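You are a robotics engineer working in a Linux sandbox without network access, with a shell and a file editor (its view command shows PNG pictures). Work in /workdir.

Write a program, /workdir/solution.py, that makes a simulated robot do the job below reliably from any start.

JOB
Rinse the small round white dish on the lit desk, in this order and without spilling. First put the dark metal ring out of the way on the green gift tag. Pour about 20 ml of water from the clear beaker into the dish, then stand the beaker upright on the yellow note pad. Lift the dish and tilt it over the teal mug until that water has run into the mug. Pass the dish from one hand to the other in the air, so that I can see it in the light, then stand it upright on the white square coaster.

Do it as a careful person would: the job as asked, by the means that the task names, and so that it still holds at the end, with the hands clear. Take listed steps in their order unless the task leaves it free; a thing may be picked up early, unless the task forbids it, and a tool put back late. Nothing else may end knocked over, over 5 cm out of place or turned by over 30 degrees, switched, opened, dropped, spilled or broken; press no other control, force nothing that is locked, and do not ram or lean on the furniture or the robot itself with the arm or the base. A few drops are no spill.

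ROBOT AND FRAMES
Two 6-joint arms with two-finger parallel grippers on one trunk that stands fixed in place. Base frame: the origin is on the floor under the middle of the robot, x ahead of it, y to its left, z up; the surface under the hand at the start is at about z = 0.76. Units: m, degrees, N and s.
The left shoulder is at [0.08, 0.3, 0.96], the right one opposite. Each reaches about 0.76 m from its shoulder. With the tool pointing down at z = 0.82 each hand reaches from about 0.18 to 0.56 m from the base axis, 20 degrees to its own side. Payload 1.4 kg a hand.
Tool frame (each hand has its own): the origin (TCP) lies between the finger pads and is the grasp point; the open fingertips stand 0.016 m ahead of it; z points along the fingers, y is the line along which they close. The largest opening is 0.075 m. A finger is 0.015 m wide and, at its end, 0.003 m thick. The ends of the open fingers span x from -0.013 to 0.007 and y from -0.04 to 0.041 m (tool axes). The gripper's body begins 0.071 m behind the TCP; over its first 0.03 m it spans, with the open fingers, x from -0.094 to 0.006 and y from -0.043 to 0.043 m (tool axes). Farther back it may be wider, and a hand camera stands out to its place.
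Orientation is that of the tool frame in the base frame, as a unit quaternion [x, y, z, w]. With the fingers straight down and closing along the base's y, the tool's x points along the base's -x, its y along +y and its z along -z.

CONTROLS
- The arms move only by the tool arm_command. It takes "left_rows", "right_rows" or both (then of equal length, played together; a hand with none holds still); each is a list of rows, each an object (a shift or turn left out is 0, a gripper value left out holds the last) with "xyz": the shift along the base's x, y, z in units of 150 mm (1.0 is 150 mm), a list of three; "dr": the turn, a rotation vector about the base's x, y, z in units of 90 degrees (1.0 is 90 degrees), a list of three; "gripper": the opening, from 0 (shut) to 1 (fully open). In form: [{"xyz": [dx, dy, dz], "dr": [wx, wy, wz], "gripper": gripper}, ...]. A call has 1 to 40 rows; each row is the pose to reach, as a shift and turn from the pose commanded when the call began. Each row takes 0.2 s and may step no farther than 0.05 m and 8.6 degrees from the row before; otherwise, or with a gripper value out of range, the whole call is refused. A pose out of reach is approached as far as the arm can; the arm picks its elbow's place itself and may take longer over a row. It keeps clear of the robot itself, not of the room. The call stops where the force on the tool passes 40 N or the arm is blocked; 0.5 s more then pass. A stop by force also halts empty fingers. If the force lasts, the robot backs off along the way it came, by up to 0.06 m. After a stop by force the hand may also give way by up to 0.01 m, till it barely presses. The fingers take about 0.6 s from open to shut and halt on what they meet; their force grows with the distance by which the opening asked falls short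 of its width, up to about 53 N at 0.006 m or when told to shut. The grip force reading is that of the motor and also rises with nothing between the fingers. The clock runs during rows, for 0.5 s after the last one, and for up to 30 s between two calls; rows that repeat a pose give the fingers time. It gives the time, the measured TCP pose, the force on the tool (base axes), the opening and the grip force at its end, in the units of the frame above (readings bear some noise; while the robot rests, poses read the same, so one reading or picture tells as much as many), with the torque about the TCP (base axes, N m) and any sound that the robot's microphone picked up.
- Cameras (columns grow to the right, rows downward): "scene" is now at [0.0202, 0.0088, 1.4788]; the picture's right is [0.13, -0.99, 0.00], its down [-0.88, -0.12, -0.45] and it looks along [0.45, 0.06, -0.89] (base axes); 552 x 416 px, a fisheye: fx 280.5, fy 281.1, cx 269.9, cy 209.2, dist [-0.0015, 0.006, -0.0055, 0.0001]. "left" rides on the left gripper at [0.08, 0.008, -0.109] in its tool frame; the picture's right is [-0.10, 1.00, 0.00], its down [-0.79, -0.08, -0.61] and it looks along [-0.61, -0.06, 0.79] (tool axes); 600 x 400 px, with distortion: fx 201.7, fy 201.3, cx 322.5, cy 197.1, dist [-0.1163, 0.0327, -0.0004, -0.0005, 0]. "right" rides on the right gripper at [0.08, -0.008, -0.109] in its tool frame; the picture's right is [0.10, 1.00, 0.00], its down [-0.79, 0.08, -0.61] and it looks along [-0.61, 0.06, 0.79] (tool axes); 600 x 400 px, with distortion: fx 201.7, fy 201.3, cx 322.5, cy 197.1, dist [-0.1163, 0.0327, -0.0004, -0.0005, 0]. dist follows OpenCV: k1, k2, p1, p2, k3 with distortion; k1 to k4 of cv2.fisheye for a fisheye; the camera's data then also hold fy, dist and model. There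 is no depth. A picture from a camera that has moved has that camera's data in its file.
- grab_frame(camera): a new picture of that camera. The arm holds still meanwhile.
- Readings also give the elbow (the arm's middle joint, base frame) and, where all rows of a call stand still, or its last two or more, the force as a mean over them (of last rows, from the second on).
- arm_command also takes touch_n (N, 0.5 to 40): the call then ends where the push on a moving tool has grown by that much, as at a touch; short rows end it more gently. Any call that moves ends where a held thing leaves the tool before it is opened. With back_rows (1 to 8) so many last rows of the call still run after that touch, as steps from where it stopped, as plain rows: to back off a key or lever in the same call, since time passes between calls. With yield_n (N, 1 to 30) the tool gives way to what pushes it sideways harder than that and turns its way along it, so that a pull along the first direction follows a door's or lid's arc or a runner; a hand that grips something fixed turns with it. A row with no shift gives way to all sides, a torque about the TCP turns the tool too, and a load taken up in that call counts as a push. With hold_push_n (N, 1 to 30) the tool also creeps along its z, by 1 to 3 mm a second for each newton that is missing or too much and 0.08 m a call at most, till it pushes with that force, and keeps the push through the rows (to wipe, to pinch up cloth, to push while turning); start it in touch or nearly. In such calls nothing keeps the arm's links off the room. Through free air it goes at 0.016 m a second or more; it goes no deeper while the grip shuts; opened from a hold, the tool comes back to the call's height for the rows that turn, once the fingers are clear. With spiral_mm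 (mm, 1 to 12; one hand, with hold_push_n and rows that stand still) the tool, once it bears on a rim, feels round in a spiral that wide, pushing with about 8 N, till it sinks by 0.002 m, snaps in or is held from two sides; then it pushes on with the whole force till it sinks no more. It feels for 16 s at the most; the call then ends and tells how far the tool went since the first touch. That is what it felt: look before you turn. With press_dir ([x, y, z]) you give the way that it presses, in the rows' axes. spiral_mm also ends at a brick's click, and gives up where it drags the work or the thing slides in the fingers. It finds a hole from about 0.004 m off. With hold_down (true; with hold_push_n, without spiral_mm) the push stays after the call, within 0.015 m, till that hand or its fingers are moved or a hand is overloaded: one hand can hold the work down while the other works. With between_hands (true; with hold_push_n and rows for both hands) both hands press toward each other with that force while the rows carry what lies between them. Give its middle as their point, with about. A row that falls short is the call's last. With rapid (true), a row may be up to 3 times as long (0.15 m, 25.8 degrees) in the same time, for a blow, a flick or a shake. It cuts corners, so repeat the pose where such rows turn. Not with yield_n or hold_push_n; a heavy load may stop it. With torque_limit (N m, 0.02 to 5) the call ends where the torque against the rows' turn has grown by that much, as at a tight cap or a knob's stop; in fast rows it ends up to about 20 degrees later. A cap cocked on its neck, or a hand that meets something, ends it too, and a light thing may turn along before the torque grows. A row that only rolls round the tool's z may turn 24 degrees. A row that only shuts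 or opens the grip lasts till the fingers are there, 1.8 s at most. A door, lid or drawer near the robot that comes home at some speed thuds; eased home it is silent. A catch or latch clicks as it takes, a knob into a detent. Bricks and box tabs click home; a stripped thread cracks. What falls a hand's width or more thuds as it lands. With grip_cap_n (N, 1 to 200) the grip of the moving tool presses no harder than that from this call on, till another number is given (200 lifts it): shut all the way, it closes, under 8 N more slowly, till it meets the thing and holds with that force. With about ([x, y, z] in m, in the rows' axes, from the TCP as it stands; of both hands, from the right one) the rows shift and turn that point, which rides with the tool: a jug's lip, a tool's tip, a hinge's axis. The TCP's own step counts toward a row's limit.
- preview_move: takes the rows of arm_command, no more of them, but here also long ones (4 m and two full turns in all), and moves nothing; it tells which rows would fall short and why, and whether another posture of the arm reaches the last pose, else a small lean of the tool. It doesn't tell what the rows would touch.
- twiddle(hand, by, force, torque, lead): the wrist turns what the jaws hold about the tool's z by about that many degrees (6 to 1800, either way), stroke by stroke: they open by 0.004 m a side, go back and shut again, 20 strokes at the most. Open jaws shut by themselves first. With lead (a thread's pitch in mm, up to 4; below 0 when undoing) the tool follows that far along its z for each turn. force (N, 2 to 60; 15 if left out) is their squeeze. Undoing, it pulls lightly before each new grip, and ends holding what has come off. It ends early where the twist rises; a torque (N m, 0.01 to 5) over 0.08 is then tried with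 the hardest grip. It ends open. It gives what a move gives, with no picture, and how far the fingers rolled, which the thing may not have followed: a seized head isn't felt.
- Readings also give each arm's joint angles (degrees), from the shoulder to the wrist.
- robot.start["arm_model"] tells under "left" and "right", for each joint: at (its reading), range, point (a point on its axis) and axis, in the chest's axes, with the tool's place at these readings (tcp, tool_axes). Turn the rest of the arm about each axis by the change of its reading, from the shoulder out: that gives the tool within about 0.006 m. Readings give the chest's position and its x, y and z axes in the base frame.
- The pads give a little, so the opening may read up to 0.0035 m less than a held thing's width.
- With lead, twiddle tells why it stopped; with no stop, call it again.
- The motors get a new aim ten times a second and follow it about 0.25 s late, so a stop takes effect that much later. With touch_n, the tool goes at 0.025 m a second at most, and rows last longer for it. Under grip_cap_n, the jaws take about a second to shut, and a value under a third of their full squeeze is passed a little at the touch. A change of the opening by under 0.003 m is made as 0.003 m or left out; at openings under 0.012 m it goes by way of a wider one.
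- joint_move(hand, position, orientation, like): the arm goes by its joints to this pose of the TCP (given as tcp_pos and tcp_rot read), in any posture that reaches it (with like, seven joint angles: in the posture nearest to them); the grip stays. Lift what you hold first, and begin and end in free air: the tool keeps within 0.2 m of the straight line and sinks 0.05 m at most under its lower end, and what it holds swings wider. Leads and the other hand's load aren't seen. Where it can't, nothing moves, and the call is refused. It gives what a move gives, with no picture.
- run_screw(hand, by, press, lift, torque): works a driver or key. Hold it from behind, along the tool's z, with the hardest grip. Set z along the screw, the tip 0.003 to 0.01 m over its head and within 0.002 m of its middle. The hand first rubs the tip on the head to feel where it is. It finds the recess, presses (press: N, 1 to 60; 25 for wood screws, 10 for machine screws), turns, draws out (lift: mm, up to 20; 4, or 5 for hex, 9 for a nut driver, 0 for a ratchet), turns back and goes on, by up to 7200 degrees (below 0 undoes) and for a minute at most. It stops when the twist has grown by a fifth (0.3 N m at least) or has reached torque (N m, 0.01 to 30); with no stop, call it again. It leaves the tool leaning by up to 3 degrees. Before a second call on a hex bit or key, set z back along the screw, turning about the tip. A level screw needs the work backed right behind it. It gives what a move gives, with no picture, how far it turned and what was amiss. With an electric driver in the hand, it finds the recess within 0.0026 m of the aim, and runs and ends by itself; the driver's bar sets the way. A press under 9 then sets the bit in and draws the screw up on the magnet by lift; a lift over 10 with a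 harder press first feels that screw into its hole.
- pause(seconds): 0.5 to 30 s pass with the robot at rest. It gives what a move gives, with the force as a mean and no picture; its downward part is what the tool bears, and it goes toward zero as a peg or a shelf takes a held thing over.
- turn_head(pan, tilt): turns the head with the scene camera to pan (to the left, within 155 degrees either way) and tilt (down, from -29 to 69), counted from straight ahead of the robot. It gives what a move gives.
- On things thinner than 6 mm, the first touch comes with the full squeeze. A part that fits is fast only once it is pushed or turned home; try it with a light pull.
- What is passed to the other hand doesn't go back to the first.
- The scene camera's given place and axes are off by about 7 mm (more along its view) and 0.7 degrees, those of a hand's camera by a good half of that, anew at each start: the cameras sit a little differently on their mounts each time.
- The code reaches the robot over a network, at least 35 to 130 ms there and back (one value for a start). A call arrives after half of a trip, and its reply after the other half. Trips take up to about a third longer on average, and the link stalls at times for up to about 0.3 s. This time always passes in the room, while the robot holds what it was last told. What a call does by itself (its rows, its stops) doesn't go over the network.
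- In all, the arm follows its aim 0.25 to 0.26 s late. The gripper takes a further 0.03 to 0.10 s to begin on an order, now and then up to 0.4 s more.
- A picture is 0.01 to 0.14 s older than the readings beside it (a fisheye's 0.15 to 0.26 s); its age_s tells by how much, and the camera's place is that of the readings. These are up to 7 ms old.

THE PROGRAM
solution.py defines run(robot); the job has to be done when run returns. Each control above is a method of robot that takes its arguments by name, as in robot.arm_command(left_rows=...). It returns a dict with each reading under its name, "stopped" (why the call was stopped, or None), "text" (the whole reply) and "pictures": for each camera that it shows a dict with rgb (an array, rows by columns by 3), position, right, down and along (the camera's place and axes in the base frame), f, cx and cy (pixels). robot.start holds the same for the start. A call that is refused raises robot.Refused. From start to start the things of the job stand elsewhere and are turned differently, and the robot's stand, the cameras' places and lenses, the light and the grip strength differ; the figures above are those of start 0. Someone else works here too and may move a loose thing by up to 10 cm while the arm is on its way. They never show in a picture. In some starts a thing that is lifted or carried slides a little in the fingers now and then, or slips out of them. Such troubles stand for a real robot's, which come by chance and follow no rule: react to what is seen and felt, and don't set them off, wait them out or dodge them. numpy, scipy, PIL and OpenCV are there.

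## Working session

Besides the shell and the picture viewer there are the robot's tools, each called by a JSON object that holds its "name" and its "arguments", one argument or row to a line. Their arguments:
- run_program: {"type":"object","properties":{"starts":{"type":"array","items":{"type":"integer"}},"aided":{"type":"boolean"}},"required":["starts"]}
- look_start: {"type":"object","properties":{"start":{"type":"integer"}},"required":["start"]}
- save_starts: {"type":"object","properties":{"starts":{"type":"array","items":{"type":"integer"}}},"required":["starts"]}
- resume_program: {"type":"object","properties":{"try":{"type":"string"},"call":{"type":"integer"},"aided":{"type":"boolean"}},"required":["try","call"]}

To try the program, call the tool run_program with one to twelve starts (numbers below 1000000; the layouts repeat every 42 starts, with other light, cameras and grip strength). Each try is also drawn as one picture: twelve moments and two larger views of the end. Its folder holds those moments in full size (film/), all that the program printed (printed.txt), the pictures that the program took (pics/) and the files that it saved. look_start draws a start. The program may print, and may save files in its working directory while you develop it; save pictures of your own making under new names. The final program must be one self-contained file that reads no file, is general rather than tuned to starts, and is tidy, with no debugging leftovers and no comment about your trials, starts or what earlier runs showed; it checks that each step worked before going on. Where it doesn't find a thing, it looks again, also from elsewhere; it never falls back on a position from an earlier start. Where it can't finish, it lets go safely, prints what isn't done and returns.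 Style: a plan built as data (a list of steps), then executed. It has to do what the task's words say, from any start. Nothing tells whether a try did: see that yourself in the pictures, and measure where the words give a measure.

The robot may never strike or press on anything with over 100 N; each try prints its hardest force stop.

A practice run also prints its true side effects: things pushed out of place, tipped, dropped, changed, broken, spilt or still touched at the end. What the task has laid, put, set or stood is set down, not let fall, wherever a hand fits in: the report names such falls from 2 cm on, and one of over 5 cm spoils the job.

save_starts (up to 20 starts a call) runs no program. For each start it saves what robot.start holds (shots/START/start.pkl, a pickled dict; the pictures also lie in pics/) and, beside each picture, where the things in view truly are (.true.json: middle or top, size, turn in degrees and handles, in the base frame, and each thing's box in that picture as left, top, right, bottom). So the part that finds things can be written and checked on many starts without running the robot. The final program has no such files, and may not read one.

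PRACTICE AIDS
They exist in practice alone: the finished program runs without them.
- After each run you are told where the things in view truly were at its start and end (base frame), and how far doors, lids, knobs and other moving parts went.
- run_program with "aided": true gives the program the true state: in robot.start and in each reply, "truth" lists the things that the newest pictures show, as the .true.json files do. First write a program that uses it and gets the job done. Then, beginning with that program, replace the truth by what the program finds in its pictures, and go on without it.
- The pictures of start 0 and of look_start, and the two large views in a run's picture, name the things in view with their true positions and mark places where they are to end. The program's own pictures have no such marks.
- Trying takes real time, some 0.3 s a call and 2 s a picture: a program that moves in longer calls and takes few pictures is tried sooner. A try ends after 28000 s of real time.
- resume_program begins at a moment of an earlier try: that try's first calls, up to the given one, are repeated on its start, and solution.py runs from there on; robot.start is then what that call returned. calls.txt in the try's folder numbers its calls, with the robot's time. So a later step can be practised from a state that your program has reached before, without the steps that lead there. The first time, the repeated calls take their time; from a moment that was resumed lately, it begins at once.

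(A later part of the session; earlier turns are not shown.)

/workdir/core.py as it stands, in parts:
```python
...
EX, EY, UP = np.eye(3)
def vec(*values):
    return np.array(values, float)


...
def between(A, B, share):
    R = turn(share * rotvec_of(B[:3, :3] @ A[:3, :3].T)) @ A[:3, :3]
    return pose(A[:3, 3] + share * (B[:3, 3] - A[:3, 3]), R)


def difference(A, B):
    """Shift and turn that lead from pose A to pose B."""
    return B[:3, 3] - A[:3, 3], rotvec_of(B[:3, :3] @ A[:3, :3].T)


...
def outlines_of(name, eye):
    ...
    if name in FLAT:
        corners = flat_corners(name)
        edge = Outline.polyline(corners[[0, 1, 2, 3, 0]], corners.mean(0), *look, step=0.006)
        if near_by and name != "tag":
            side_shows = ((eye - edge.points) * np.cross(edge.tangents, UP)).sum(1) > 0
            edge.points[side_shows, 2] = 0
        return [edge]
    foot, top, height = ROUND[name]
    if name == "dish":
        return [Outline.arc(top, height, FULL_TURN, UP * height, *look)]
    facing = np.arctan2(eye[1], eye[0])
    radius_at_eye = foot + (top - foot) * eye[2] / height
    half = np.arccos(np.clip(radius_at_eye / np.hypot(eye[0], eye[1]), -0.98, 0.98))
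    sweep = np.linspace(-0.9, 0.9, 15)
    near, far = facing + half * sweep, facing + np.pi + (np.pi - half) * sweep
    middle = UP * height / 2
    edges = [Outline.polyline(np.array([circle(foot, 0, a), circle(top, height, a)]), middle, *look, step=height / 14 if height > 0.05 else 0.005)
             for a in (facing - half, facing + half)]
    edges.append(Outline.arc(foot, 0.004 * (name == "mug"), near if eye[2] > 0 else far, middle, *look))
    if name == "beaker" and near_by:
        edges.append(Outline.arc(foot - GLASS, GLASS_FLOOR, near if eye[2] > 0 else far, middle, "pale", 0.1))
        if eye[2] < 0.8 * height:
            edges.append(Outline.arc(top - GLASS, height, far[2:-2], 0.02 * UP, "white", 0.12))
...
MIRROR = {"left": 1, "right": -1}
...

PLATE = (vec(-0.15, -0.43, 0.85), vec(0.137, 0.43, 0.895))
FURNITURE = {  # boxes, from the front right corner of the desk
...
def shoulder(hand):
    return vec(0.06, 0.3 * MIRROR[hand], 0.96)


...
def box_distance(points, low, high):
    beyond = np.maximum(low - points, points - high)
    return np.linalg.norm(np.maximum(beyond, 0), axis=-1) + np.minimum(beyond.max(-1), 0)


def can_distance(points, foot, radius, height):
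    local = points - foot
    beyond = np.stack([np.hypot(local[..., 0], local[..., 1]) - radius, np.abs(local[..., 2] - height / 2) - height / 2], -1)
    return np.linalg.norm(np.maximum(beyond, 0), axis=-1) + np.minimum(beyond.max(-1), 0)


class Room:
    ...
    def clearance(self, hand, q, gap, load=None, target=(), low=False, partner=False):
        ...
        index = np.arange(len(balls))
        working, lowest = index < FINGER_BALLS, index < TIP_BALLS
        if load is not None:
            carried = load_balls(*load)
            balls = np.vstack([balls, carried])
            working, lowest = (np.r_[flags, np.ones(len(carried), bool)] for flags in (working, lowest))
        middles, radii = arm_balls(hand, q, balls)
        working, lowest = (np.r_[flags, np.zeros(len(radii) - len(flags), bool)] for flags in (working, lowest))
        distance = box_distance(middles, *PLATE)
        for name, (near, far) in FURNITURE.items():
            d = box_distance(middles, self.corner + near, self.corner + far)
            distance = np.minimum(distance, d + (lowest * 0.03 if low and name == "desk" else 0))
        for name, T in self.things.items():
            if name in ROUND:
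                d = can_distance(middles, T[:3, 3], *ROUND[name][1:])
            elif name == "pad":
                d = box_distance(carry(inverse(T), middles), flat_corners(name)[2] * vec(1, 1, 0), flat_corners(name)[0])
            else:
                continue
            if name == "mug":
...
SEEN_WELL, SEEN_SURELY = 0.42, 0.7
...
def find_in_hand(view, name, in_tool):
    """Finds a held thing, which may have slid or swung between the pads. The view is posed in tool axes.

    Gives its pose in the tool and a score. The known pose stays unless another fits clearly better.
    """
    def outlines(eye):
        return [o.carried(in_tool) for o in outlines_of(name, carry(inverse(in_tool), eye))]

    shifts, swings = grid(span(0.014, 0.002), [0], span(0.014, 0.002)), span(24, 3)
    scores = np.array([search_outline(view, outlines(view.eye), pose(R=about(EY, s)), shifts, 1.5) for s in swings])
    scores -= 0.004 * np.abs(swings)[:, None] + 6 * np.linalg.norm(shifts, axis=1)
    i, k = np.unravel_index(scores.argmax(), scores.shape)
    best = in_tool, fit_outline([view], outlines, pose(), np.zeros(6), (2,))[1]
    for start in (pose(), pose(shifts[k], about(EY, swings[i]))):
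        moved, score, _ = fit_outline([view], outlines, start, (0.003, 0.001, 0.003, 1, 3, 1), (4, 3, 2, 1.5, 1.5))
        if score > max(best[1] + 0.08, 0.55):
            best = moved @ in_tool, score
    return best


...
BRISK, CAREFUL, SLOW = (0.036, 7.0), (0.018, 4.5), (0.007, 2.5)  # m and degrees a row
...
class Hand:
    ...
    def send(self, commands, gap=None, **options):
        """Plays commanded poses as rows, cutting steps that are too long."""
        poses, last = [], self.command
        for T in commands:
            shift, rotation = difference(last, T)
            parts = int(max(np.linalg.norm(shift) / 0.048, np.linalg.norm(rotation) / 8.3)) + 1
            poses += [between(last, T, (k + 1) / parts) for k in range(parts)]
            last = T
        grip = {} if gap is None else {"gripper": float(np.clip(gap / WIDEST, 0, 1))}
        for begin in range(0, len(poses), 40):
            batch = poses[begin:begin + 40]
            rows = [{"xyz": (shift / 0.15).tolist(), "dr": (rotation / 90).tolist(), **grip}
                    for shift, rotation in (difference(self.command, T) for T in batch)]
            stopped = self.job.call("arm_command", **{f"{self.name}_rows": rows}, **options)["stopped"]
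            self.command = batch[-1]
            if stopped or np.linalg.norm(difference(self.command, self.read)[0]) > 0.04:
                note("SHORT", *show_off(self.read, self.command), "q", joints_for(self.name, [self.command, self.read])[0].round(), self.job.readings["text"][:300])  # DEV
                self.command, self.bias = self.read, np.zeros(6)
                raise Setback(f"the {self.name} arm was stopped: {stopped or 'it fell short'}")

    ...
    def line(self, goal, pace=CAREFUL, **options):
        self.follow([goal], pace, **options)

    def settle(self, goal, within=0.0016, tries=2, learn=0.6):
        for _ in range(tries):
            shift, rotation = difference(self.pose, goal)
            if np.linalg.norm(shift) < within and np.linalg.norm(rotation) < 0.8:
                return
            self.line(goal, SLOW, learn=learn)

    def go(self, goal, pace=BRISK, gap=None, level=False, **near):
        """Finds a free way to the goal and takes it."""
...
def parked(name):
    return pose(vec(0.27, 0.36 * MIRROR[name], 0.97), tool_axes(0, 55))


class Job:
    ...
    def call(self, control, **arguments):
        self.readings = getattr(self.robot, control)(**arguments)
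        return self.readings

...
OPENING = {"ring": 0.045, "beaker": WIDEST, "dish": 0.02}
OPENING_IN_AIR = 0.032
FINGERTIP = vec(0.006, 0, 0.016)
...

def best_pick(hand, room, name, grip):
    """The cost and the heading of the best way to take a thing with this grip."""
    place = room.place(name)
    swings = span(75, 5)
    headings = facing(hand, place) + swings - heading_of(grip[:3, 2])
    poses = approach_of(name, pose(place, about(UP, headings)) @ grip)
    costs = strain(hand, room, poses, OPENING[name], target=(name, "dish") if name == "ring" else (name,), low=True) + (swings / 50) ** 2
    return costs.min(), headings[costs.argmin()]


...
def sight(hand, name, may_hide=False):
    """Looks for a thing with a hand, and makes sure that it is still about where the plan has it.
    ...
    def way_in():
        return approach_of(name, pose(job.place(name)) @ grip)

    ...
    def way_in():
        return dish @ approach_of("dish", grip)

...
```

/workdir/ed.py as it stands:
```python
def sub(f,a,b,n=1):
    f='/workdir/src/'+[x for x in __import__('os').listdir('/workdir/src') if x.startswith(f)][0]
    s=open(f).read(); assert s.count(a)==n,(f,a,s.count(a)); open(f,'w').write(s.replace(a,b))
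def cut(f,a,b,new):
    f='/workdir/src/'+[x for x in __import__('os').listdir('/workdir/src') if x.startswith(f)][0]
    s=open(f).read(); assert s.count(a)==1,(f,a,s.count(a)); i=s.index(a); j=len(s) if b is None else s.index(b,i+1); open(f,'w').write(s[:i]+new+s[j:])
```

```bash
cd /workdir; cat src/p9*.py; cat devrun.py devlog.py
```

```text
# ----------------------------------------------------------------------------
# The steps
# ----------------------------------------------------------------------------

PLANNERS = {"ring": plan_ring, "beaker": plan_beaker, "dish": plan_dish}
SUPPORTS = {"ring": "tag", "beaker": "pad", "dish": "coaster"}
FIRST_LOOKS = ((0, 72, 0), (20, 50, 55), (-15, 60, -55))  # swing, pitch and roll of the hand
GAUGE_LOOKS = ((0, 0.04, 0.05), (10, 0.02, 0.02), (0, 0.02, 0.075), (-8, 0.03, 0.06))  # tilt, set-back and rise of the beaker
WAITING_PLACES = {"left": vec(0.06, 0.5, 0.85), "right": vec(0.06, 0.02, 0.88)}  # for a load, from the desk's corner


def park(hand):
    if np.linalg.norm(difference(hand.pose, parked(hand.name))[0]) > 0.03:
        hand.go(parked(hand.name))


def let_go(hand):
    """Opens the fingers and draws them back the way they came in."""
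    name, hand.load, hand.near = hand.near, None, None
    hand.grip(max(OPENING[name], hand.gap))
    hand.follow(approach_of(name, hand.pose)[1::-1], CAREFUL)


def lower(hand, goal):
    """Stands the load down and lets the arm relax, so that it doesn't jump as the fingers open."""
    hand.line(shifted(goal, -0.002 * UP), SLOW, learn=0)
    hand.line(shifted(goal, -0.002 * UP), SLOW, learn=0, bearing=False)


def stand_back(hand):
    """Takes a hand out of the head's view of the desk, with what it holds upright."""
    if hand.load and not hand.grips(hand.load[0]):
        hand.load = None
    if not hand.load:
        if hand.near:
            let_go(hand)
        return park(hand)
    grip = inverse(hand.load[1])

    def upright(place, heading):
        return pose(place, about(UP, heading - heading_of(grip[:3, 2]))) @ grip

    place = hand.held[:3, 3]
    hand.line(upright(place + max(DESK_Z + 0.05 - place[2], 0.01) * UP, heading_of(hand.pose[:3, 2])))
    room = hand.job.room_now()
    place = room.corner + WAITING_PLACES[hand.name]
    poses = np.array([upright(place, facing(hand, place) + swing) for swing in span(45, 15)])
    costs = strain(hand, room, poses, hand.gap, hand.load) + np.abs(span(45, 15)) / 45
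    if np.isfinite(costs).any():
        hand.go(poses[costs.argmin()], CAREFUL, level=True)


def find_everything(job):
    """Looks from the head, turning it where need be, and then from the free hands."""
    def missing():
        return [name for name in THINGS if name not in job.room.things and not job.holder(name)]

    if job.room.corner is None:
        for hand in job.hands:
            hand.follow(leg_poses(hand.name, hand.pose, parked(hand.name), False), BRISK)
    for aim in np.roll(HEAD_AIMS, -(job.attempt // 2), axis=0).tolist():
        view = job.aim_head(aim)
        if view is not None:
            job.survey(view)
            if not missing():
                return
    for hand in job.hands if job.room.corner is not None else ():
        if missing() and not hand.load:
            hand.go(viewpoint(hand, job.room_now(), job.room.corner + vec(0.12, 0.22, DESK_Z + 0.1), 0, 72, 0), gap=WIDEST)
            hand.look()
            job.survey(hand.view)
            park(hand)
    if missing():
        raise Setback("not found: " + ", ".join(missing()))


def calibrate(job, name):
    hand = job.hands[HANDS.index(name)]
    snapshots = []
    for swing, pitch, roll in FIRST_LOOKS:
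        hand.go(viewpoint(hand, job.room_now(), job.place("dish"), swing * MIRROR[name], pitch, roll), gap=WIDEST)
        snapshots.append(hand.snapshot())
    park(hand)
    if "dish" in job.survey():
        raise Setback("the dish has been moved")
    if hand.calibrate([view for view, _ in snapshots]) < SEEN_WELL:
        raise Setback(f"the {name} camera doesn't show the fingers")
    for snapshot in snapshots:
        hand.look(snapshot)
        hand.spot("dish", 0.036)


def sight(hand, name, may_hide=False):
    """Looks for a thing with a hand, and makes sure that it is still about where the plan has it.

    Where the load may hide it, it is enough that the head doesn't see it elsewhere.
    """
    job = hand.job
    before = job.place(name)
    hand.look()
    if may_hide and job.attempt > 2:
        return
    if name == "ring" and np.linalg.norm((job.place("dish") - before)[:2]) < 0.02:
        hand.spot("dish")
    there = hand.spot(name) or (may_hide and name not in job.survey())
    if not there or np.linalg.norm(job.place(name) - before) > 0.015:
        raise Setback(f"the {name} is not where it was")


def holding(job, name):
    """The hand that holds the thing, after picking it up if need be."""
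    if job.holder(name):
        return job.holder(name)
    job.survey()
    hand, grip = PLANNERS[name](job)
    park(job.other(hand))

    def way_in():
        return approach_of(name, pose(job.place(name)) @ grip)

    hand.go(way_in()[0], gap=OPENING[name])
    sight(hand, name)
    hand.near = name
    hand.line(way_in()[1])
    sight(hand, name)
    hand.settle(way_in()[1], 0.002, 1)
    hand.line(way_in()[2], SLOW, learn=0)
    hand.settle(way_in()[2], 0.0035, 1, learn=0)
    hand.close_on(name, pose(job.place(name)), grip)
    del job.room.things[name]
    hand.line(shifted(hand.pose, 0.04 * UP), SLOW)
    hand.look()
    return hand


def set_down(job, name):
    support = SUPPORTS[name]
    if job.room_now().stands_on(name, support):
        return
    hand = holding(job, name)
    job.survey()
    thing, = best_of([best_set_down(hand, job.room_now(), name, hand.load[1], support)], f"stand the {name} on the {support}")
    note("set down", name, thing[:3, 3], angle_between(thing[:3, 2], UP))  # DEV

    def above(rise):
        return shifted(thing, job.place(support) + rise * UP) @ inverse(hand.load[1])

    hand.go(above(0.04), CAREFUL, level=True)
    sight(hand, support)
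    hand.line(above(0.008), SLOW)
    sight(hand, support, may_hide=True)
    hand.settle(above(0.008))
    lower(hand, above(0))
    job.put(name, pose(hand.held[:3, 3] * vec(1, 1, 0) + (job.place(support)[2] + FLAT[support][2]) * UP), 0.003)
    let_go(hand)
    hand.look()
    seen = hand.spot(name)
    park(hand)
    job.survey()
    if not job.room_now().stands_on(name, support) or not (seen or job.shows(name)):
        raise Setback(f"the {name} doesn't stand on the {support}")


def pour(job, wanted):
    """Pours in short dips, and measures after each what is in the dish."""
    hand = holding(job, "beaker")
    hand.look()
    waterlines = [waterline(hand.view, hand.held)]
    job.survey()
    heading, side = best_of([best_pour(hand, job.room_now(), inverse(hand.load[1]))], "pour")
    note("pour plan", hand.name, heading - facing(hand, job.place("dish")), heading_of(inverse(hand.load[1])[:3, 2]) - side)  # DEV

    def tilted(tilts):
        return over_dish(job.place("dish"), heading, side, np.asarray(tilts, float)) @ inverse(hand.load[1])

    def measure():
        """The ml poured so far, by the pool in the dish and by the level in the beaker."""
        for tilt, back, rise in GAUGE_LOOKS:
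            hand.go(shifted(tilted(tilt), rise * UP - back * heading_vec(heading)), CAREFUL, level=True)
            sight(hand, "dish", may_hide=True)
            keep("gauge", hand.view, [], hand)  # DEV
            dish, score, _ = hand.find("dish", job.room.things["dish"], 0.003)
            in_dish = pool(hand.view, dish) if score >= SEEN_WELL else 0.0
            waterlines.append(waterline(hand.view, hand.held))
            level, margin = level_of(waterlines)
            note("LEVEL %.1f margin %.2f ml %.1f pool %.1f" % (level * 1000, margin, millilitres(level), in_dish))  # DEV
            if in_dish and job.beaker_fill:
                from_beaker = job.beaker_fill - millilitres(level)
                return (in_dish + from_beaker) / 2 if abs(in_dish - from_beaker) < 6 else in_dish
            if len(waterlines) > 2 and margin > 0.25 - 0.04 * job.attempt:
                job.beaker_fill = job.beaker_fill or millilitres(level)
                return job.beaker_fill - millilitres(level)
        raise Setback("the water's level doesn't show")

    poured, trim = measure(), 0.0
    for _ in range(5):
        missing = wanted - poured
        if missing < 0.15 * wanted:
            return
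        portion = missing if missing < 0.7 * wanted else 0.55 * wanted
        brim = brim_tilt(job.beaker_fill - poured)
        hand.follow(tilted(np.linspace(0, brim - 6, 10)), CAREFUL)
        sight(hand, "dish", may_hide=True)
        hand.settle(tilted(brim - 6), 0.002)
        dip = dip_tilts(job.beaker_fill - poured, portion) + trim
        note("PULSE brim %.1f tilt now %.1f" % (brim, angle_between(hand.held[:3, 2], UP)), (dip - brim).round(1))  # DEV
        hand.drive(tilted([brim, *dip, dip[-1] - 8, brim - 9, brim - 13]), learn=0)
        hand.follow(tilted(np.linspace(brim - 13, 10, 8)), CAREFUL)
        waterlines.clear()
        before, poured = poured, measure()
        trim += np.clip(2 * (1 - (poured - before) / portion), -1.2, 1.2)
        note("POURED %.1f trim %.1f" % (poured, trim))  # DEV
    raise Setback("too little water came out")


def empty_dish(job):
    hand = holding(job, "dish")
    job.survey()
    heading, side = best_of([best_emptying(hand, job.room_now(), inverse(hand.load[1]), heading_of(hand.pose[:3, 2]))],
                            "tilt the dish over the mug")

    def tilted(tilts):
        return over_mug(job.place("mug"), heading, side, np.asarray(tilts, float)) @ inverse(hand.load[1])

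    hand.go(shifted(tilted(0), 0.02 * UP), CAREFUL, level=True)
    sight(hand, "mug")
    hand.line(tilted(0), SLOW)
    sight(hand, "mug", may_hide=True)
    hand.settle(tilted(0), 0.003)
    hand.follow(tilted(np.linspace(0, EMPTYING_TILT, 19)), CAREFUL)
    job.call("pause", seconds=2.5)
    hand.follow(tilted(np.linspace(EMPTYING_TILT, 0, 15)), BRISK)
    hand.look()
    if pool(hand.view, hand.held) > 5 and not job.attempt:
        raise Setback("there is still water in the dish")
    job.emptied = True


def pass_dish(job):
    if job.passed_to:
        return
    giver = holding(job, "dish")
    taker = job.other(giver)
    job.survey()
    room = job.room_now().supposing()
    held_out, grip = best_of([best_passing(giver, room, inverse(giver.load[1]), last_grips(taker, room))], "pass the dish")
    way = held_out @ giver.load[1]
    giver.go(held_out, CAREFUL, level=True)
    giver.look()
    giver.settle(way @ inverse(giver.load[1]), 0.003)
    dish, sightings = giver.held, 0

    def way_in():
        return dish @ approach_of("dish", grip)

    taker.go(way_in()[0], gap=OPENING_IN_AIR)
    taker.near = "dish"
    for stop in (0, 1):
        taker.settle(way_in()[stop], 0.004, 1)
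        taker.look()
        found, score, _ = taker.find("dish", dish, 0.018, 0.012)
        if score >= SEEN_WELL:
            dish, sightings = found, sightings + 1
    if not giver.grips("dish"):
        raise Setback(f"the dish has left the {giver.name} hand")
    if not sightings and job.attempt < 3:
        raise Setback(f"the {taker.name} camera doesn't show the dish")
    taker.settle(way_in()[1], 0.002, 1)
    taker.line(way_in()[2], SLOW, learn=0)
    taker.settle(way_in()[2], 0.003, 1, learn=0)
    taker.close_on("dish", dish, grip)
    giver.load, job.passed_to = None, taker
    let_go(giver)
    taker.look()
    park(giver)


def check_places(job):
    """Takes a last look with the hands clear, and puts right what doesn't stand where it should."""
    for hand in job.hands:
        stand_back(hand)
    job.survey()
    for name in SUPPORTS:
        set_down(job, name)


def give_up(job):
    """Stands whatever is held on a free place of the desk, and takes the hands away."""
    for hand in sorted(job.hands, key=lambda hand: bool(hand.load)):
        stand_back(hand)
        if hand.load:
            goal = best_free_place(hand, job.room_now())
            hand.go(shifted(goal, 0.03 * UP), CAREFUL, level=True)
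            hand.look()
            lower(hand, goal)
            job.put(hand.load[0], pose(hand.held[:3, 3]), 0.003)
            let_go(hand)
            park(hand)
import pickle, traceback, time, numpy as np
import core, devlog
from devlog import note
class Proxy:
    def __init__(s,r,calls=0): s._r=r; s.start=r.start; s.Refused=r.Refused; s.calls=calls
    def __getattr__(s,n):
        f=getattr(s._r,n)
        def g(**k):
            s.calls+=1; r=f(**k)
            if r.get('stopped') or r.get('sound'): note('!!','call',s.calls,n,r.get('stopped'),r.get('sound'),r.get('text','')[:1200].replace('\n',' / '))
            return r
        return g
def dump(job,tag):
    r=job.robot; job.robot=None; rd=job.readings; job.readings={k:v for k,v in rd.items() if k!='pictures'}
    vs=[getattr(h,'view',None) for h in job.hands]
    for h in job.hands: h.view=None
    job.calls=r.calls; pickle.dump(job,open('state_%s.pkl'%tag,'wb')); job.robot=r
    for h,v in zip(job.hands,vs): h.view=v
    note('== state',tag,'after call',r.calls,'real %.0fs'%(time.time()-devlog.D.t0))
def play(robot,state=None,first=0,last=99):
    if state is None: job=core.Job(Proxy(robot))
    else: job=pickle.load(open(state,'rb')); job.robot=Proxy(robot,job.calls)
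    for i,st in list(enumerate(core.PLAN))[first:last+1]:
        note('=====',i,st[0])
        try: ok=core.carry_out(job,*st)
        except Exception: note(traceback.format_exc()); print('crash in',st[0]); return
        if not ok: print('gave up',st[0]); return
        dump(job,str(i))
import numpy as np, cv2, pickle, os, time
np.set_printoptions(precision=4,suppress=True,linewidth=220)
class D: f=None; n=0; quiet=False; job=None; t0=time.time()
def note(*a):
    if D.quiet: return
    if D.f is None: D.f=open('log.txt','w')
    print(*a,file=D.f,flush=True)
def show_off(A,B):
    import core
    s,r=core.difference(B,A); return (s*1000).round(1),r.round(1)
def keep(tag,view,items,hand=None,extra=None):
    if D.quiet: return
    import core
    D.n+=1; name='k%03d_%s'%(D.n,tag); im=view.rgb[:,:,::-1].copy(); s=2
    e=cv2.morphologyEx(view.clear,cv2.MORPH_GRADIENT,np.ones((2,2),np.uint8))>0; im[e]=(255,120,0)
    b=cv2.resize(im,None,fx=s,fy=s,interpolation=cv2.INTER_CUBIC)
    for it in items:
        n,T=it[:2]; col=it[2] if len(it)>2 else (255,0,255)
        for o in (core.outlines_of(n,core.carry(core.inverse(T),view.eye)) if isinstance(n,str) else n):
            for u in o.drawn(view,T)[0]: cv2.circle(b,tuple(int(c) for c in np.clip((u+.5)*s*8,-1e5,1e5)),9,col,-1,cv2.LINE_AA,3)
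    if hand is not None: b=b[::-1,::-1]
    cv2.imwrite(name+'.jpg',b,[cv2.IMWRITE_JPEG_QUALITY,90])
    v=view.copy(); v._shades={}; v.log=None
    pickle.dump(dict(view=v.__dict__,items=[i[:2] for i in items if isinstance(i[0],str)],extra=extra,hand=None if hand is None else dict(name=hand.name,pose=hand.pose,mount=hand.mount,gap=hand.gap,load=hand.load,things=dict(hand.job.room.things))),open(name+'.pkl','wb'))
    note('  >',name)
```

```bash
cd /workdir; cat src/p2*.py; cat offl.py t18.py t23.py
```

```text
# ----------------------------------------------------------------------------
# Pictures and the fitting of outlines
# ----------------------------------------------------------------------------

SHADES = {  # weights of log red, green and blue that make a thing stand out against wood
    "white": (0.0, 0.0, 1.0),
    "pale": (-1.0, 0.0, 1.0),
    "yellow": (-0.35, 1.25, -0.25),
    "green": (-1.0, 1.0, 0.0),
    "dark": (-1.0, 0.0, 0.0),
}


class View:
    """A picture with its lens and the best known pose of its camera."""

    def __init__(self, picture):
        self.rgb = np.ascontiguousarray(picture["rgb"][:, :, :3])
        self.focal = vec(picture["f"], picture.get("fy", picture["f"]))
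        self.middle = vec(picture["cx"], picture["cy"])
        self.dist = np.asarray(picture["dist"], float)
        self.fisheye = picture["model"] == "fisheye"
        axes = np.array([picture["right"], picture["down"], picture["along"]], float).T
        self.pose = pose(picture["position"], Rotation.from_matrix(axes).as_matrix())
        self.log = np.log(self.rgb.astype(np.float32) + 12)
        self.clear = np.zeros(self.rgb.shape[:2], np.uint8)
        self.clear[3:-3, 3:-3] = 1
        self._shades = {}

    @property
    def eye(self):
        return self.pose[:3, 3]

    def lens(self, q):
        """Pixels of points that are given in the camera's axes."""
        d = self.dist
        if self.fisheye:
            r = np.hypot(q[..., 0], q[..., 1]) + 1e-12
            theta = np.arctan2(r, q[..., 2])
            t = theta ** 2
            xy = q[..., :2] * (theta * (1 + t * (d[0] + t * (d[1] + t * (d[2] + t * d[3])))) / r)[..., None]
        else:
            depth = np.maximum(q[..., 2], 0.25 * np.linalg.norm(q, axis=-1) + 1e-9)
            a, b = q[..., 0] / depth, q[..., 1] / depth
            t = a * a + b * b
            k = 1 + t * (d[0] + t * (d[1] + t * d[4]))
            xy = np.stack([a * k + 2 * d[2] * a * b + d[3] * (t + 2 * a * a),
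                           b * k + 2 * d[3] * a * b + d[2] * (t + 2 * b * b)], -1)
        return self.middle + self.focal * xy

    def pixels(self, points):
        return self.lens((np.asarray(points, float) - self.eye) @ self.pose[:3, :3])

    def shade(self, name):
        if name not in self._shades:
            self._shades[name] = cv2.GaussianBlur(self.log @ np.float32(SHADES[name]), (0, 0), 0.6)
        return self._shades[name]

    @staticmethod
    def sample(image, uv):
        flat = np.float32(np.clip(uv, -1e4, 1e4)).reshape(-1, 2)
        padded = np.resize(flat, (-(-len(flat) // 1024), 1024, 2))
        values = cv2.remap(image, padded, None, cv2.INTER_LINEAR, borderMode=cv2.BORDER_REPLICATE)
        return values.reshape((-1,) + image.shape[2:])[:len(flat)].reshape(uv.shape[:-1] + image.shape[2:])

    def visible(self, uv):
        return self.sample(self.clear, uv) > 0

    def hide(self, points, margin=3):
        """Marks the hull of these points as covered."""
        hull = cv2.convexHull(np.int32(np.clip(self.pixels(points), -2000, 2000)))
        cv2.fillConvexPoly(self.clear, hull, 0)
        cv2.polylines(self.clear, [hull], True, 0, 2 * margin + 1)

    def hide_balls(self, middles, radii):
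        for middle, radius in zip(middles, radii):
            if (middle - self.eye) @ self.pose[:3, 2] > radius:
                self.hide(middle + circle(radius, 0, np.arange(8) * np.pi / 4) @ self.pose[:3, :3].T, 1)

    def copy(self):
        other = copy.copy(self)
        other.clear = self.clear.copy()
        return other

    def straight_edges(self):
        """For each straight edge: the normal of its plane of sight (camera axes) and its length."""
        size, f = vec(860, 580), self.focal[0]
        rays = np.c_[(grid(np.arange(size[1]), np.arange(size[0]))[:, ::-1] - size / 2) / f, np.ones(int(size.prod()))]
        uv = self.lens(rays).reshape(int(size[1]), int(size[0]), 2).astype(np.float32)
        grey = np.uint8(255 * np.sqrt(cv2.cvtColor(self.rgb, cv2.COLOR_RGB2GRAY) / 255.0))
        flat = cv2.remap(grey, uv, None, cv2.INTER_CUBIC, borderMode=cv2.BORDER_REPLICATE)
        found = cv2.createLineSegmentDetector().detect(flat)[0]
        ends = np.zeros((0, 2, 2)) if found is None else found.reshape(-1, 2, 2).astype(float)
        rays = np.concatenate([(ends - size / 2) / f, np.ones((len(ends), 2, 1))], -1)
        normals = np.cross(unit(rays[:, 0]), unit(rays[:, 1]))
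        lengths = np.linalg.norm(normals, axis=1) * f
        keep = lengths > 12
        if keep.any():
            keep &= self.visible(self.lens(rays.mean(1)))
        return unit(normals[keep]), lengths[keep]

    def room_turn(self, doubt):
        """The turn that makes the furniture's edges run along the base's axes, and how sure it is."""
        normals, lengths = self.straight_edges()
        if len(lengths) < 8:
            return np.eye(3), np.eye(3) * doubt ** 2
        normals = normals @ self.pose[:3, :3].T
        noise = np.hypot(np.radians(0.25), 0.25 / lengths)
        tries = grid(*[span(min(2.5 * doubt, 10), 2.0)] * 3)
        misses = np.abs(np.einsum("kij,nj->kni", turn(tries), normals)).min(2)
        votes = np.exp(-0.5 * (misses / np.radians(1.2)) ** 2) @ lengths
        best = None
        for start in tries[np.argsort(-votes)[:8]]:
            R = turn(start)
            for width in (3, 2, 1.5, 1, 1, 1, 1):
                n = normals @ R.T
                axis = np.abs(n).argmin(1)
                miss = n[np.arange(len(n)), axis]
                J = np.radians(np.cross(n, np.eye(3)[axis]))
                weight = 1 / (noise * (1 + (miss / (width * noise)) ** 2)) ** 2
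                H = (J.T * weight) @ J + np.eye(3) / doubt ** 2
                R = turn(-np.linalg.solve(H, (J.T * weight) @ miss + rotvec_of(R) / doubt ** 2)) @ R
            support = (lengths / (1 + (miss / noise) ** 2)).sum() - 10 * np.sum((rotvec_of(R) / doubt) ** 2)
            if best is None or support > best[0]:
                best = support, R, np.linalg.inv(H)
        return best[1:]


class Outline:
    """Points on the edges of a thing, with the edges' direction and a point on their inner side."""

    def __init__(self, points, tangents, inner, shade, contrast):
        self.points, self.tangents = np.asarray(points, float), unit(np.asarray(tangents, float))
        self.inner = np.broadcast_to(inner, self.points.shape)
        self.shade, self.contrast = shade, contrast

    @classmethod
    def polyline(cls, corners, inner, shade, contrast, step=0.004):
        points, tangents = [], []
        for a, b in zip(corners[:-1], corners[1:]):
            n = max(int(round(np.linalg.norm(b - a) / step)), 1)
            points += [a + (b - a) * (i + 0.5) / n for i in range(n)]
            tangents += [b - a] * n
        return cls(points, tangents, inner, shade, contrast)

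    @classmethod
    def arc(cls, radius, z, angles, inner, shade, contrast):
        return cls(circle(radius, z, angles), circle(1, 0, np.asarray(angles) + np.pi / 2), inner, shade, contrast)

    def carried(self, T):
        return Outline(carry(T, self.points), self.tangents @ T[:3, :3].T, carry(T, self.inner), self.shade, self.contrast)

    def drawn(self, view, T):
        """Pixels and outward normals with the thing at pose T."""
        uv = view.pixels(carry(T, self.points))
        along = unit(view.pixels(carry(T, self.points + 5e-4 * self.tangents)) - uv)
        normals = np.stack([along[:, 1], -along[:, 0]], -1)
        outward = ((uv - view.pixels(carry(T, self.inner))) * normals).sum(1)
        return uv, normals * np.where(outward < 0, -1, 1)[:, None]


def edge_support(view, outline, uv, normals, width):
    """From 0 to 1: how clearly the shade falls off outward at these pixels."""
    image = view.shade(outline.shade)
    fall = view.sample(image, uv - width * normals) - view.sample(image, uv + width * normals)
    return np.clip(fall / outline.contrast, -0.3, 1.0), view.visible(uv)


def search_outline(view, outlines, T, shifts, width=2.0):
    """Scores each of the shifts (base axes) of a thing that is near pose T."""
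    total, count, whole = 0.0, 0.0, 0
    for outline in outlines:
        normals = outline.drawn(view, T)[1]
        uv = view.pixels(carry(T, outline.points) + shifts[:, None])
        support, seen = edge_support(view, outline, uv, normals, width)
        total, count, whole = total + (support * seen).sum(1), count + seen.sum(1), whole + len(normals)
    return total / (count + 0.2 * (whole - count) + 1)


def edge_offsets(view, outline, uv, normals, reach):
    """How far along each normal the nearest fitting edge lies, and a weight for each."""
    steps = span(reach + 1.5, 0.5)
    along = normals[:, ::-1] * vec(1, -1)
    places = uv[:, None] + steps[None, :, None] * normals[:, None]
    image = view.shade(outline.shade)
    profile = sum(view.sample(image, places + s * along[:, None]) for s in (-1, 0, 1)) / 3
    fall = profile[:, :-4] - profile[:, 4:]
    steps = steps[2:-2]
    peak = (fall[:, 1:-1] >= fall[:, :-2]) & (fall[:, 1:-1] > fall[:, 2:])
    merit = np.where(peak, np.minimum(fall[:, 1:-1], 2 * outline.contrast), 0) * np.exp(-0.5 * (steps[1:-1] / reach) ** 2)
    k, rows = merit.argmax(1) + 1, np.arange(len(uv))
    before, top, after = fall[rows, k - 1], fall[rows, k], fall[rows, k + 1]
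    offset = steps[k] + np.clip(0.25 * (after - before) / np.maximum(2 * top - before - after, 1e-6), -0.5, 0.5)
    weight = np.clip(top / (0.6 * outline.contrast), 0, 1) ** 2 * (merit.max(1) > 0)
    return offset, weight * view.visible(uv + offset[:, None] * normals)


def fit_outline(views, outlines_for, T, doubt, reaches=(4, 3, 2, 1.5, 1.5)):
    """Refines a thing's pose. `doubt` holds the prior's spread in shift and turn (base axes).

    Gives the pose, the share of the visible outline that lies on a fitting edge, and the covariance.
    """
    doubt = np.maximum(np.asarray(doubt, float), 1e-7)
    nudges = np.diag([2e-4] * 3 + [0.2] * 3)
    prior = T

    def moved(by):
        return pose(T[:3, 3] + by[:3], turn(by[3:]) @ T[:3, :3])

    for reach in reaches:
        rows, offsets, weights, seen = [], [], [], 0
        for view in views:
            for outline in outlines_for(carry(inverse(T), view.eye)):
                uv, normals = outline.drawn(view, T)
                offset, weight = edge_offsets(view, outline, uv, normals, reach)
                rows.append(np.stack([((view.pixels(carry(moved(n), outline.points)) - uv) * normals).sum(1) / n.sum()
                                      for n in nudges], 1))
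                offsets.append(offset)
                weights.append(weight)
                seen += view.visible(uv).sum()
        J, offset, weight = np.vstack(rows), np.concatenate(offsets), np.concatenate(weights)
        away, step = np.concatenate(difference(prior, T)), np.zeros(6)
        for _ in range(4):
            w = weight / (1 + ((offset - J @ step) / (0.4 * reach)) ** 2) / 0.8 ** 2
            H = (J.T * w) @ J + np.diag(doubt ** -2)
            step = np.linalg.solve(H, (J.T * w) @ offset - away / doubt ** 2)
        T = moved(step)
    fitting = (weight * (np.abs(offset - J @ step) < 1.0)).sum()
    return T, float(fitting / max(seen, 0.3 * len(offset))), np.linalg.inv(H)
from dv import *
import devlog, time
from types import SimpleNamespace as NS
def mock(i,rng=None):
    s=start(i); T=truth(i); job=Job(NS(start=s)); D=tpose(T['pin dish'])[:3,3]; job.room.corner=D-[.073,.228,.76]; job.room.corner[2]=0
    job.readings=dict(s)
    for h in job.hands: setpose(job,h,parked(h.name))
    for n in THINGS:
        P=tpose(T[NAMES[n]])
        if n=='mug': P[:3,3]=carry(P,[-.019,0,0]); job.room.handle=T['mug']['yaw']
        if n in ROUND: P=pose(P[:3,3])
        job.put(n,P,.002)
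    return job
def setpose(job,h,P):
    P=job.belief.as_read(h.name,P[None])[0]; job.readings[h.name+'_tcp_pos']=P[:3,3]; job.readings[h.name+'_tcp_rot']=Rotation.from_matrix(P[:3,:3]).as_quat()
if __name__=='__main__':
  for i in range(30):
    job=mock(i); L=[]; core.note=lambda *a:L.append(a); t=time.time(); out='%2d'%i
    for pl,n,sup in((plan_ring,'ring','tag'),(plan_beaker,'beaker','pad')):
        try:
            h,g=pl(job); c,th=best_set_down(h,job.room_now().supposing(**{n:None}),n,inverse(g),sup); g0=pose(R=about(UP,-heading_of(g[:3,2])))@g
            out+=' | %s %-5s pitch %2.0f z %.3f head %4.0f pick %.2f put %.2f off %4.1f head %4.0f'%(n,h.name,-np.degrees(np.arcsin(g[2,2])),g[2,3],heading_of(g[:3,2]),best_pick(h,job.room,n,g0)[0],c,np.hypot(*th[:2,3])*1000,heading_of((th@g)[:3,2]))
            job.put(n,pose(job.place(sup)+th[:3,3]),.002)
        except Setback as e: out+=' | '+str(e)
    print(out,'%.1fs'%(time.time()-t))
from offl import *
import sys
for i in (range(30) if len(sys.argv)<2 else map(int,sys.argv[1:])):
    job=mock(i); L=[]; core.note=lambda *a:L.append(a); t=time.time(); out='%2d'%i
    try:
        job.put('ring',pose(job.place('tag')),.002)
        job.put('beaker',pose(job.place('pad')+.012*UP),.002); t=time.time(); L.clear()
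        h,g=plan_dish(job); out+=' dish %s pitch %2.0f cam %2.0f %s %.1fs'%(h.name[0],-np.degrees(np.arcsin(g[2,2])),np.sign(np.cross(g[:3,2],g[:3,0])[2]),L[-1][0][10:],time.time()-t)
        del job.room.things['dish']; h.load='dish',inverse(g); r=job.room_now().supposing()
        c,hd,sd=best_emptying(h,r,g,heading_of(g[:3,2])); out+=' | tip %.1f hd %4.0f side %3.0f'%(c,hd,sd-heading_of(-g[:3,3])); t=time.time()
        c,T,g2=best_passing(h,r,g,last_grips(job.other(h),r)); d=T@h.load[1]; out+=' | pass %.1f at %.2f tilt %3.0f give %4.0f take %4.0f pitch %2.0f'%(c,d[0,3],np.degrees(np.arcsin(d[0,2])),heading_of(d[:3,3]-T[:3,3]),heading_of(d[:3,3]-(d@g2)[:3,3]),-np.degrees(np.arcsin(g2[2,2])))
        c,th=best_set_down(job.other(h),r,'dish',inverse(g2),'coaster'); out+=' | put %.1f off %2.0f lean %2.0f'%(c,np.hypot(*th[:2,3])*1000,angle_between(th[:3,2],UP))
    except Setback as e: out+=' | '+str(e)
    print(out,flush=True)
from dv import *
import sys,re
ims=[];lab=[]
for a in sys.argv[1:]:
    r,st=map(int,a.split(':')); dr='runs/%03d_start%d/'%(r,st); log=open(dr+'log.txt').read()
    n=int(sorted(glob.glob(dr+'k*_gauge.pkl'))[-1].split('/k')[1][:3]); d=kl(r,st,n); v=d['view']; D=d['hand']['things']['dish'][:3,3]
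    ims.append(zoom(v,v.pixels(D),170,110,2)); lab.append(a+' '+' '.join(re.findall(r'POURED (\S+)',log))+' of '+re.findall(r' ml (\S+)',log)[1])
    ks=re.findall(r'> k(\d+)_\w+_dish',log[log.find('===== 6'):])
    if ks: v=kl(r,st,int(ks[0]))['view']; ims.append(zoom(v,v.pixels(D),340,220,1))
    else: ims.append(ims[-1]*0)
    n=int(sorted(glob.glob(dr+'k*_scene.pkl'))[-1].split('/k')[1][:3]); v=kl(r,st,n)['view']
    ims.append(cv2.resize(zoom(v,v.pixels(D+[.06,-.03,0]),170,110,2,flip=False),(340,220))); lab+=['','']
save(ims,3 if len(ims)<15 else 6,lab)
```

```bash
cd /workdir; cat > e1.py <<'E'
from ed import *
# 1 dish pick
sub('p8','OPENING_IN_AIR = 0.032','OPENING_ON_WAY = 0.04')
sub('p8','OPENING_IN_AIR','OPENING_ON_WAY',2)
sub('p9','OPENING_IN_AIR','OPENING_ON_WAY')
sub('p9','''    hand.go(way_in()[0], gap=OPENING[name])
''','''    hand.go(way_in()[0], gap=max(OPENING[name], OPENING_ON_WAY))
''')
sub('p9','''    hand.line(way_in()[2], SLOW, learn=0)
    hand.settle(way_in()[2], 0.0035, 1, learn=0)
''','''    if name == "dish":
        hand.line(astride(way_in()), SLOW, learn=0)
        sight(hand, name, may_hide=True)
        hand.settle(astride(way_in()), 0.0025, learn=0.3)
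    hand.line(way_in()[2], SLOW, learn=0, gap=OPENING[name])
    hand.settle(way_in()[2], 0.0035, 1, learn=0)
''')
sub('p8','''def best_pick(''','''def astride(way_in):
    """The pose on the way in at which the fingertips have just passed the dish's rim."""
    return between(way_in[1], way_in[2], 0.7)


def best_pick(''')
# 2 self collision
sub('p4','PLATE = (vec(-0.15, -0.43, 0.85), vec(0.137, 0.43, 0.895))','PLATE = (vec(-0.15, -0.43, 0.85), vec(0.15, 0.43, 0.905))')
sub('p4','''        distance = box_distance(middles, *PLATE)
''','''        distance = box_distance(middles, *PLATE)
        of_hand = slice(len(balls))
        distance[:, of_hand] = np.minimum(distance[:, of_hand], can_distance(middles[:, of_hand], shoulder(hand) - 0.11 * UP, 0.06, 0.15))
''')
sub('p7','vec(0.27, 0.36 * MIRROR[name], 0.97)','vec(0.29, 0.37 * MIRROR[name], 0.97)')
sub('p6','''            stopped = self.job.call("arm_command", **{f"{self.name}_rows": rows}, **options)["stopped"]
            self.command = batch[-1]
            if stopped or np.linalg.norm(difference(self.command, self.read)[0]) > 0.04:
''','''            reply = self.job.call("arm_command", **{f"{self.name}_rows": rows}, **options)
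            self.command, stopped = batch[-1], reply["stopped"]
            if stopped or np.linalg.norm(difference(self.command, self.read)[0]) > (0.025 if "out of reach" in reply["text"] else 0.04):
''')
# 3 in-hand
sub('p5','''        if score > max(best[1] + 0.08, 0.55):
''','''        if score > max(best[1] + (0.08 if score > SEEN_SURELY else 0.25), 0.55):
''')
E
python e1.py; sed -i "s/if r.get('stopped') or r.get('sound'):/if r.get('stopped') or r.get('sound') or 'out of reach' in r.get('text',''):/" devrun.py; grep -h "SHORT" runs/017_start*/log.txt | cut -c1-700 | head; grep -n -A14 "set down dish" runs/017_start6/log.txt | cut -c1-200; sed -n '/set down dish/,$p' runs/017_start6/log.txt | grep -E "^drive|^grip|^spot" | cut -c1-220
```

```text
506:set down dish [-0.0054  0.0006  0.0064] 7.999999999999981
507-path left free 0.030
508-drive left 264.7 to [ 0.6218 -0.1255  0.8295] off [-0.1  0.   2.6] [ 0.   0.1 -0.2] bias [-0.02  0.14  0.21 -0.45 -0.03  0.06] gap 0.0046
509-  > k080_left_held
510-held left dish score 0.94 moved [0. 0. 0.] [0. 0. 0.] gap 0.0046
511-look left turn [-0.3   0.26  0.32] sd [0.2  0.51 0.72] doubt 0.7 True
512-  > k081_left_coaster
513-spot left coaster score 1.04 off [ 4.5 -3.5 -1.5] sd [0.5 0.2 0.5]
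514-drive left 267.6 to [ 0.6232 -0.127   0.7975] off [-0.3  0.8  0.9] [0.  0.5 0.1] bias [ 0.02  0.19  0.4  -0.95  0.05  0.06] gap 0.0046
515-  > k082_left_held
516-held left dish score 0.93 moved [0. 0. 0.] [0. 0. 0.] gap 0.0046
517-look left turn [-0.01  0.22  0.56] sd [0.22 0.58 0.58] doubt 0.6 True
518-  > k083_left_coaster
519-spot left coaster score 0.88 off [ 3.2 -0.2 -1.1] sd [0.7 0.3 0.6]
520-drive left 269.4 to [ 0.6235 -0.127   0.7975] off [ 1.1 -0.8  0.9] [-0.4 -0.5  0.3] bias [ 0.02  0.2   0.21 -0.4   0.05 -0.09] gap 0.0046
drive left 264.7 to [ 0.6218 -0.1255  0.8295] off [-0.1  0.   2.6] [ 0.   0.1 -0.2] bias [-0.02  0.14  0.21 -0.45 -0.03  0.06] gap 0.0046
spot left coaster score 1.04 off [ 4.5 -3.5 -1.5] sd [0.5 0.2 0.5]
drive left 267.6 to [ 0.6232 -0.127   0.7975] off [-0.3  0.8  0.9] [0.  0.5 0.1] bias [ 0.02  0.19  0.4  -0.95  0.05  0.06] gap 0.0046
spot left coaster score 0.88 off [ 3.2 -0.2 -1.1] sd [0.7 0.3 0.6]
drive left 269.4 to [ 0.6235 -0.127   0.7975] off [ 1.1 -0.8  0.9] [-0.4 -0.5  0.3] bias [ 0.02  0.2   0.21 -0.4   0.05 -0.09] gap 0.0046
drive left 271.0 to [ 0.6235 -0.127   0.7975] off [-0.3 -1.4 -1. ] [-0.1 -0.2 -0.3] bias [ 0.02  0.2   0.28 -0.17  0.17 -0.  ] gap 0.0046
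drive left 272.8 to [ 0.6235 -0.127   0.7875] off [ 0.6 -1.1  2.3] [-0.  -0.1  0. ] bias [ 0.02  0.2   0.28 -0.17  0.17 -0.  ] gap 0.0046
drive left 274.3 to [ 0.6235 -0.127   0.7875] off [ 1.  -0.8  1.9] [-0.2 -0.3  0.1] bias [ 0.02  0.2   0.28 -0.17  0.17 -0.  ] gap 0.0046
grip left 0.02 -> 0.0196 0.1 [ 0.6244 -0.1279  0.7891] [5.4, -3.7, -0.3]
drive left 277.9 to [ 0.5967 -0.1148  0.8647] off [ -1.6   2.3 -13.3] [0.7 0.9 0.2] bias [ 0.04 -0.35  0.02 -0.03  0.05 -0.02] gap 0.0196
spot left dish score 0.90 off [-12.6   7.6   1.2] sd [0.9 0.3 0.7]
drive left 283.8 to [0.27 0.36 0.97] off [ 1.3 -1.   2.4] [ 0.5 -0.7  0.1] bias [-0.38  0.02 -0.01  0.2  -0.33 -0.35] gap 0.0196
```

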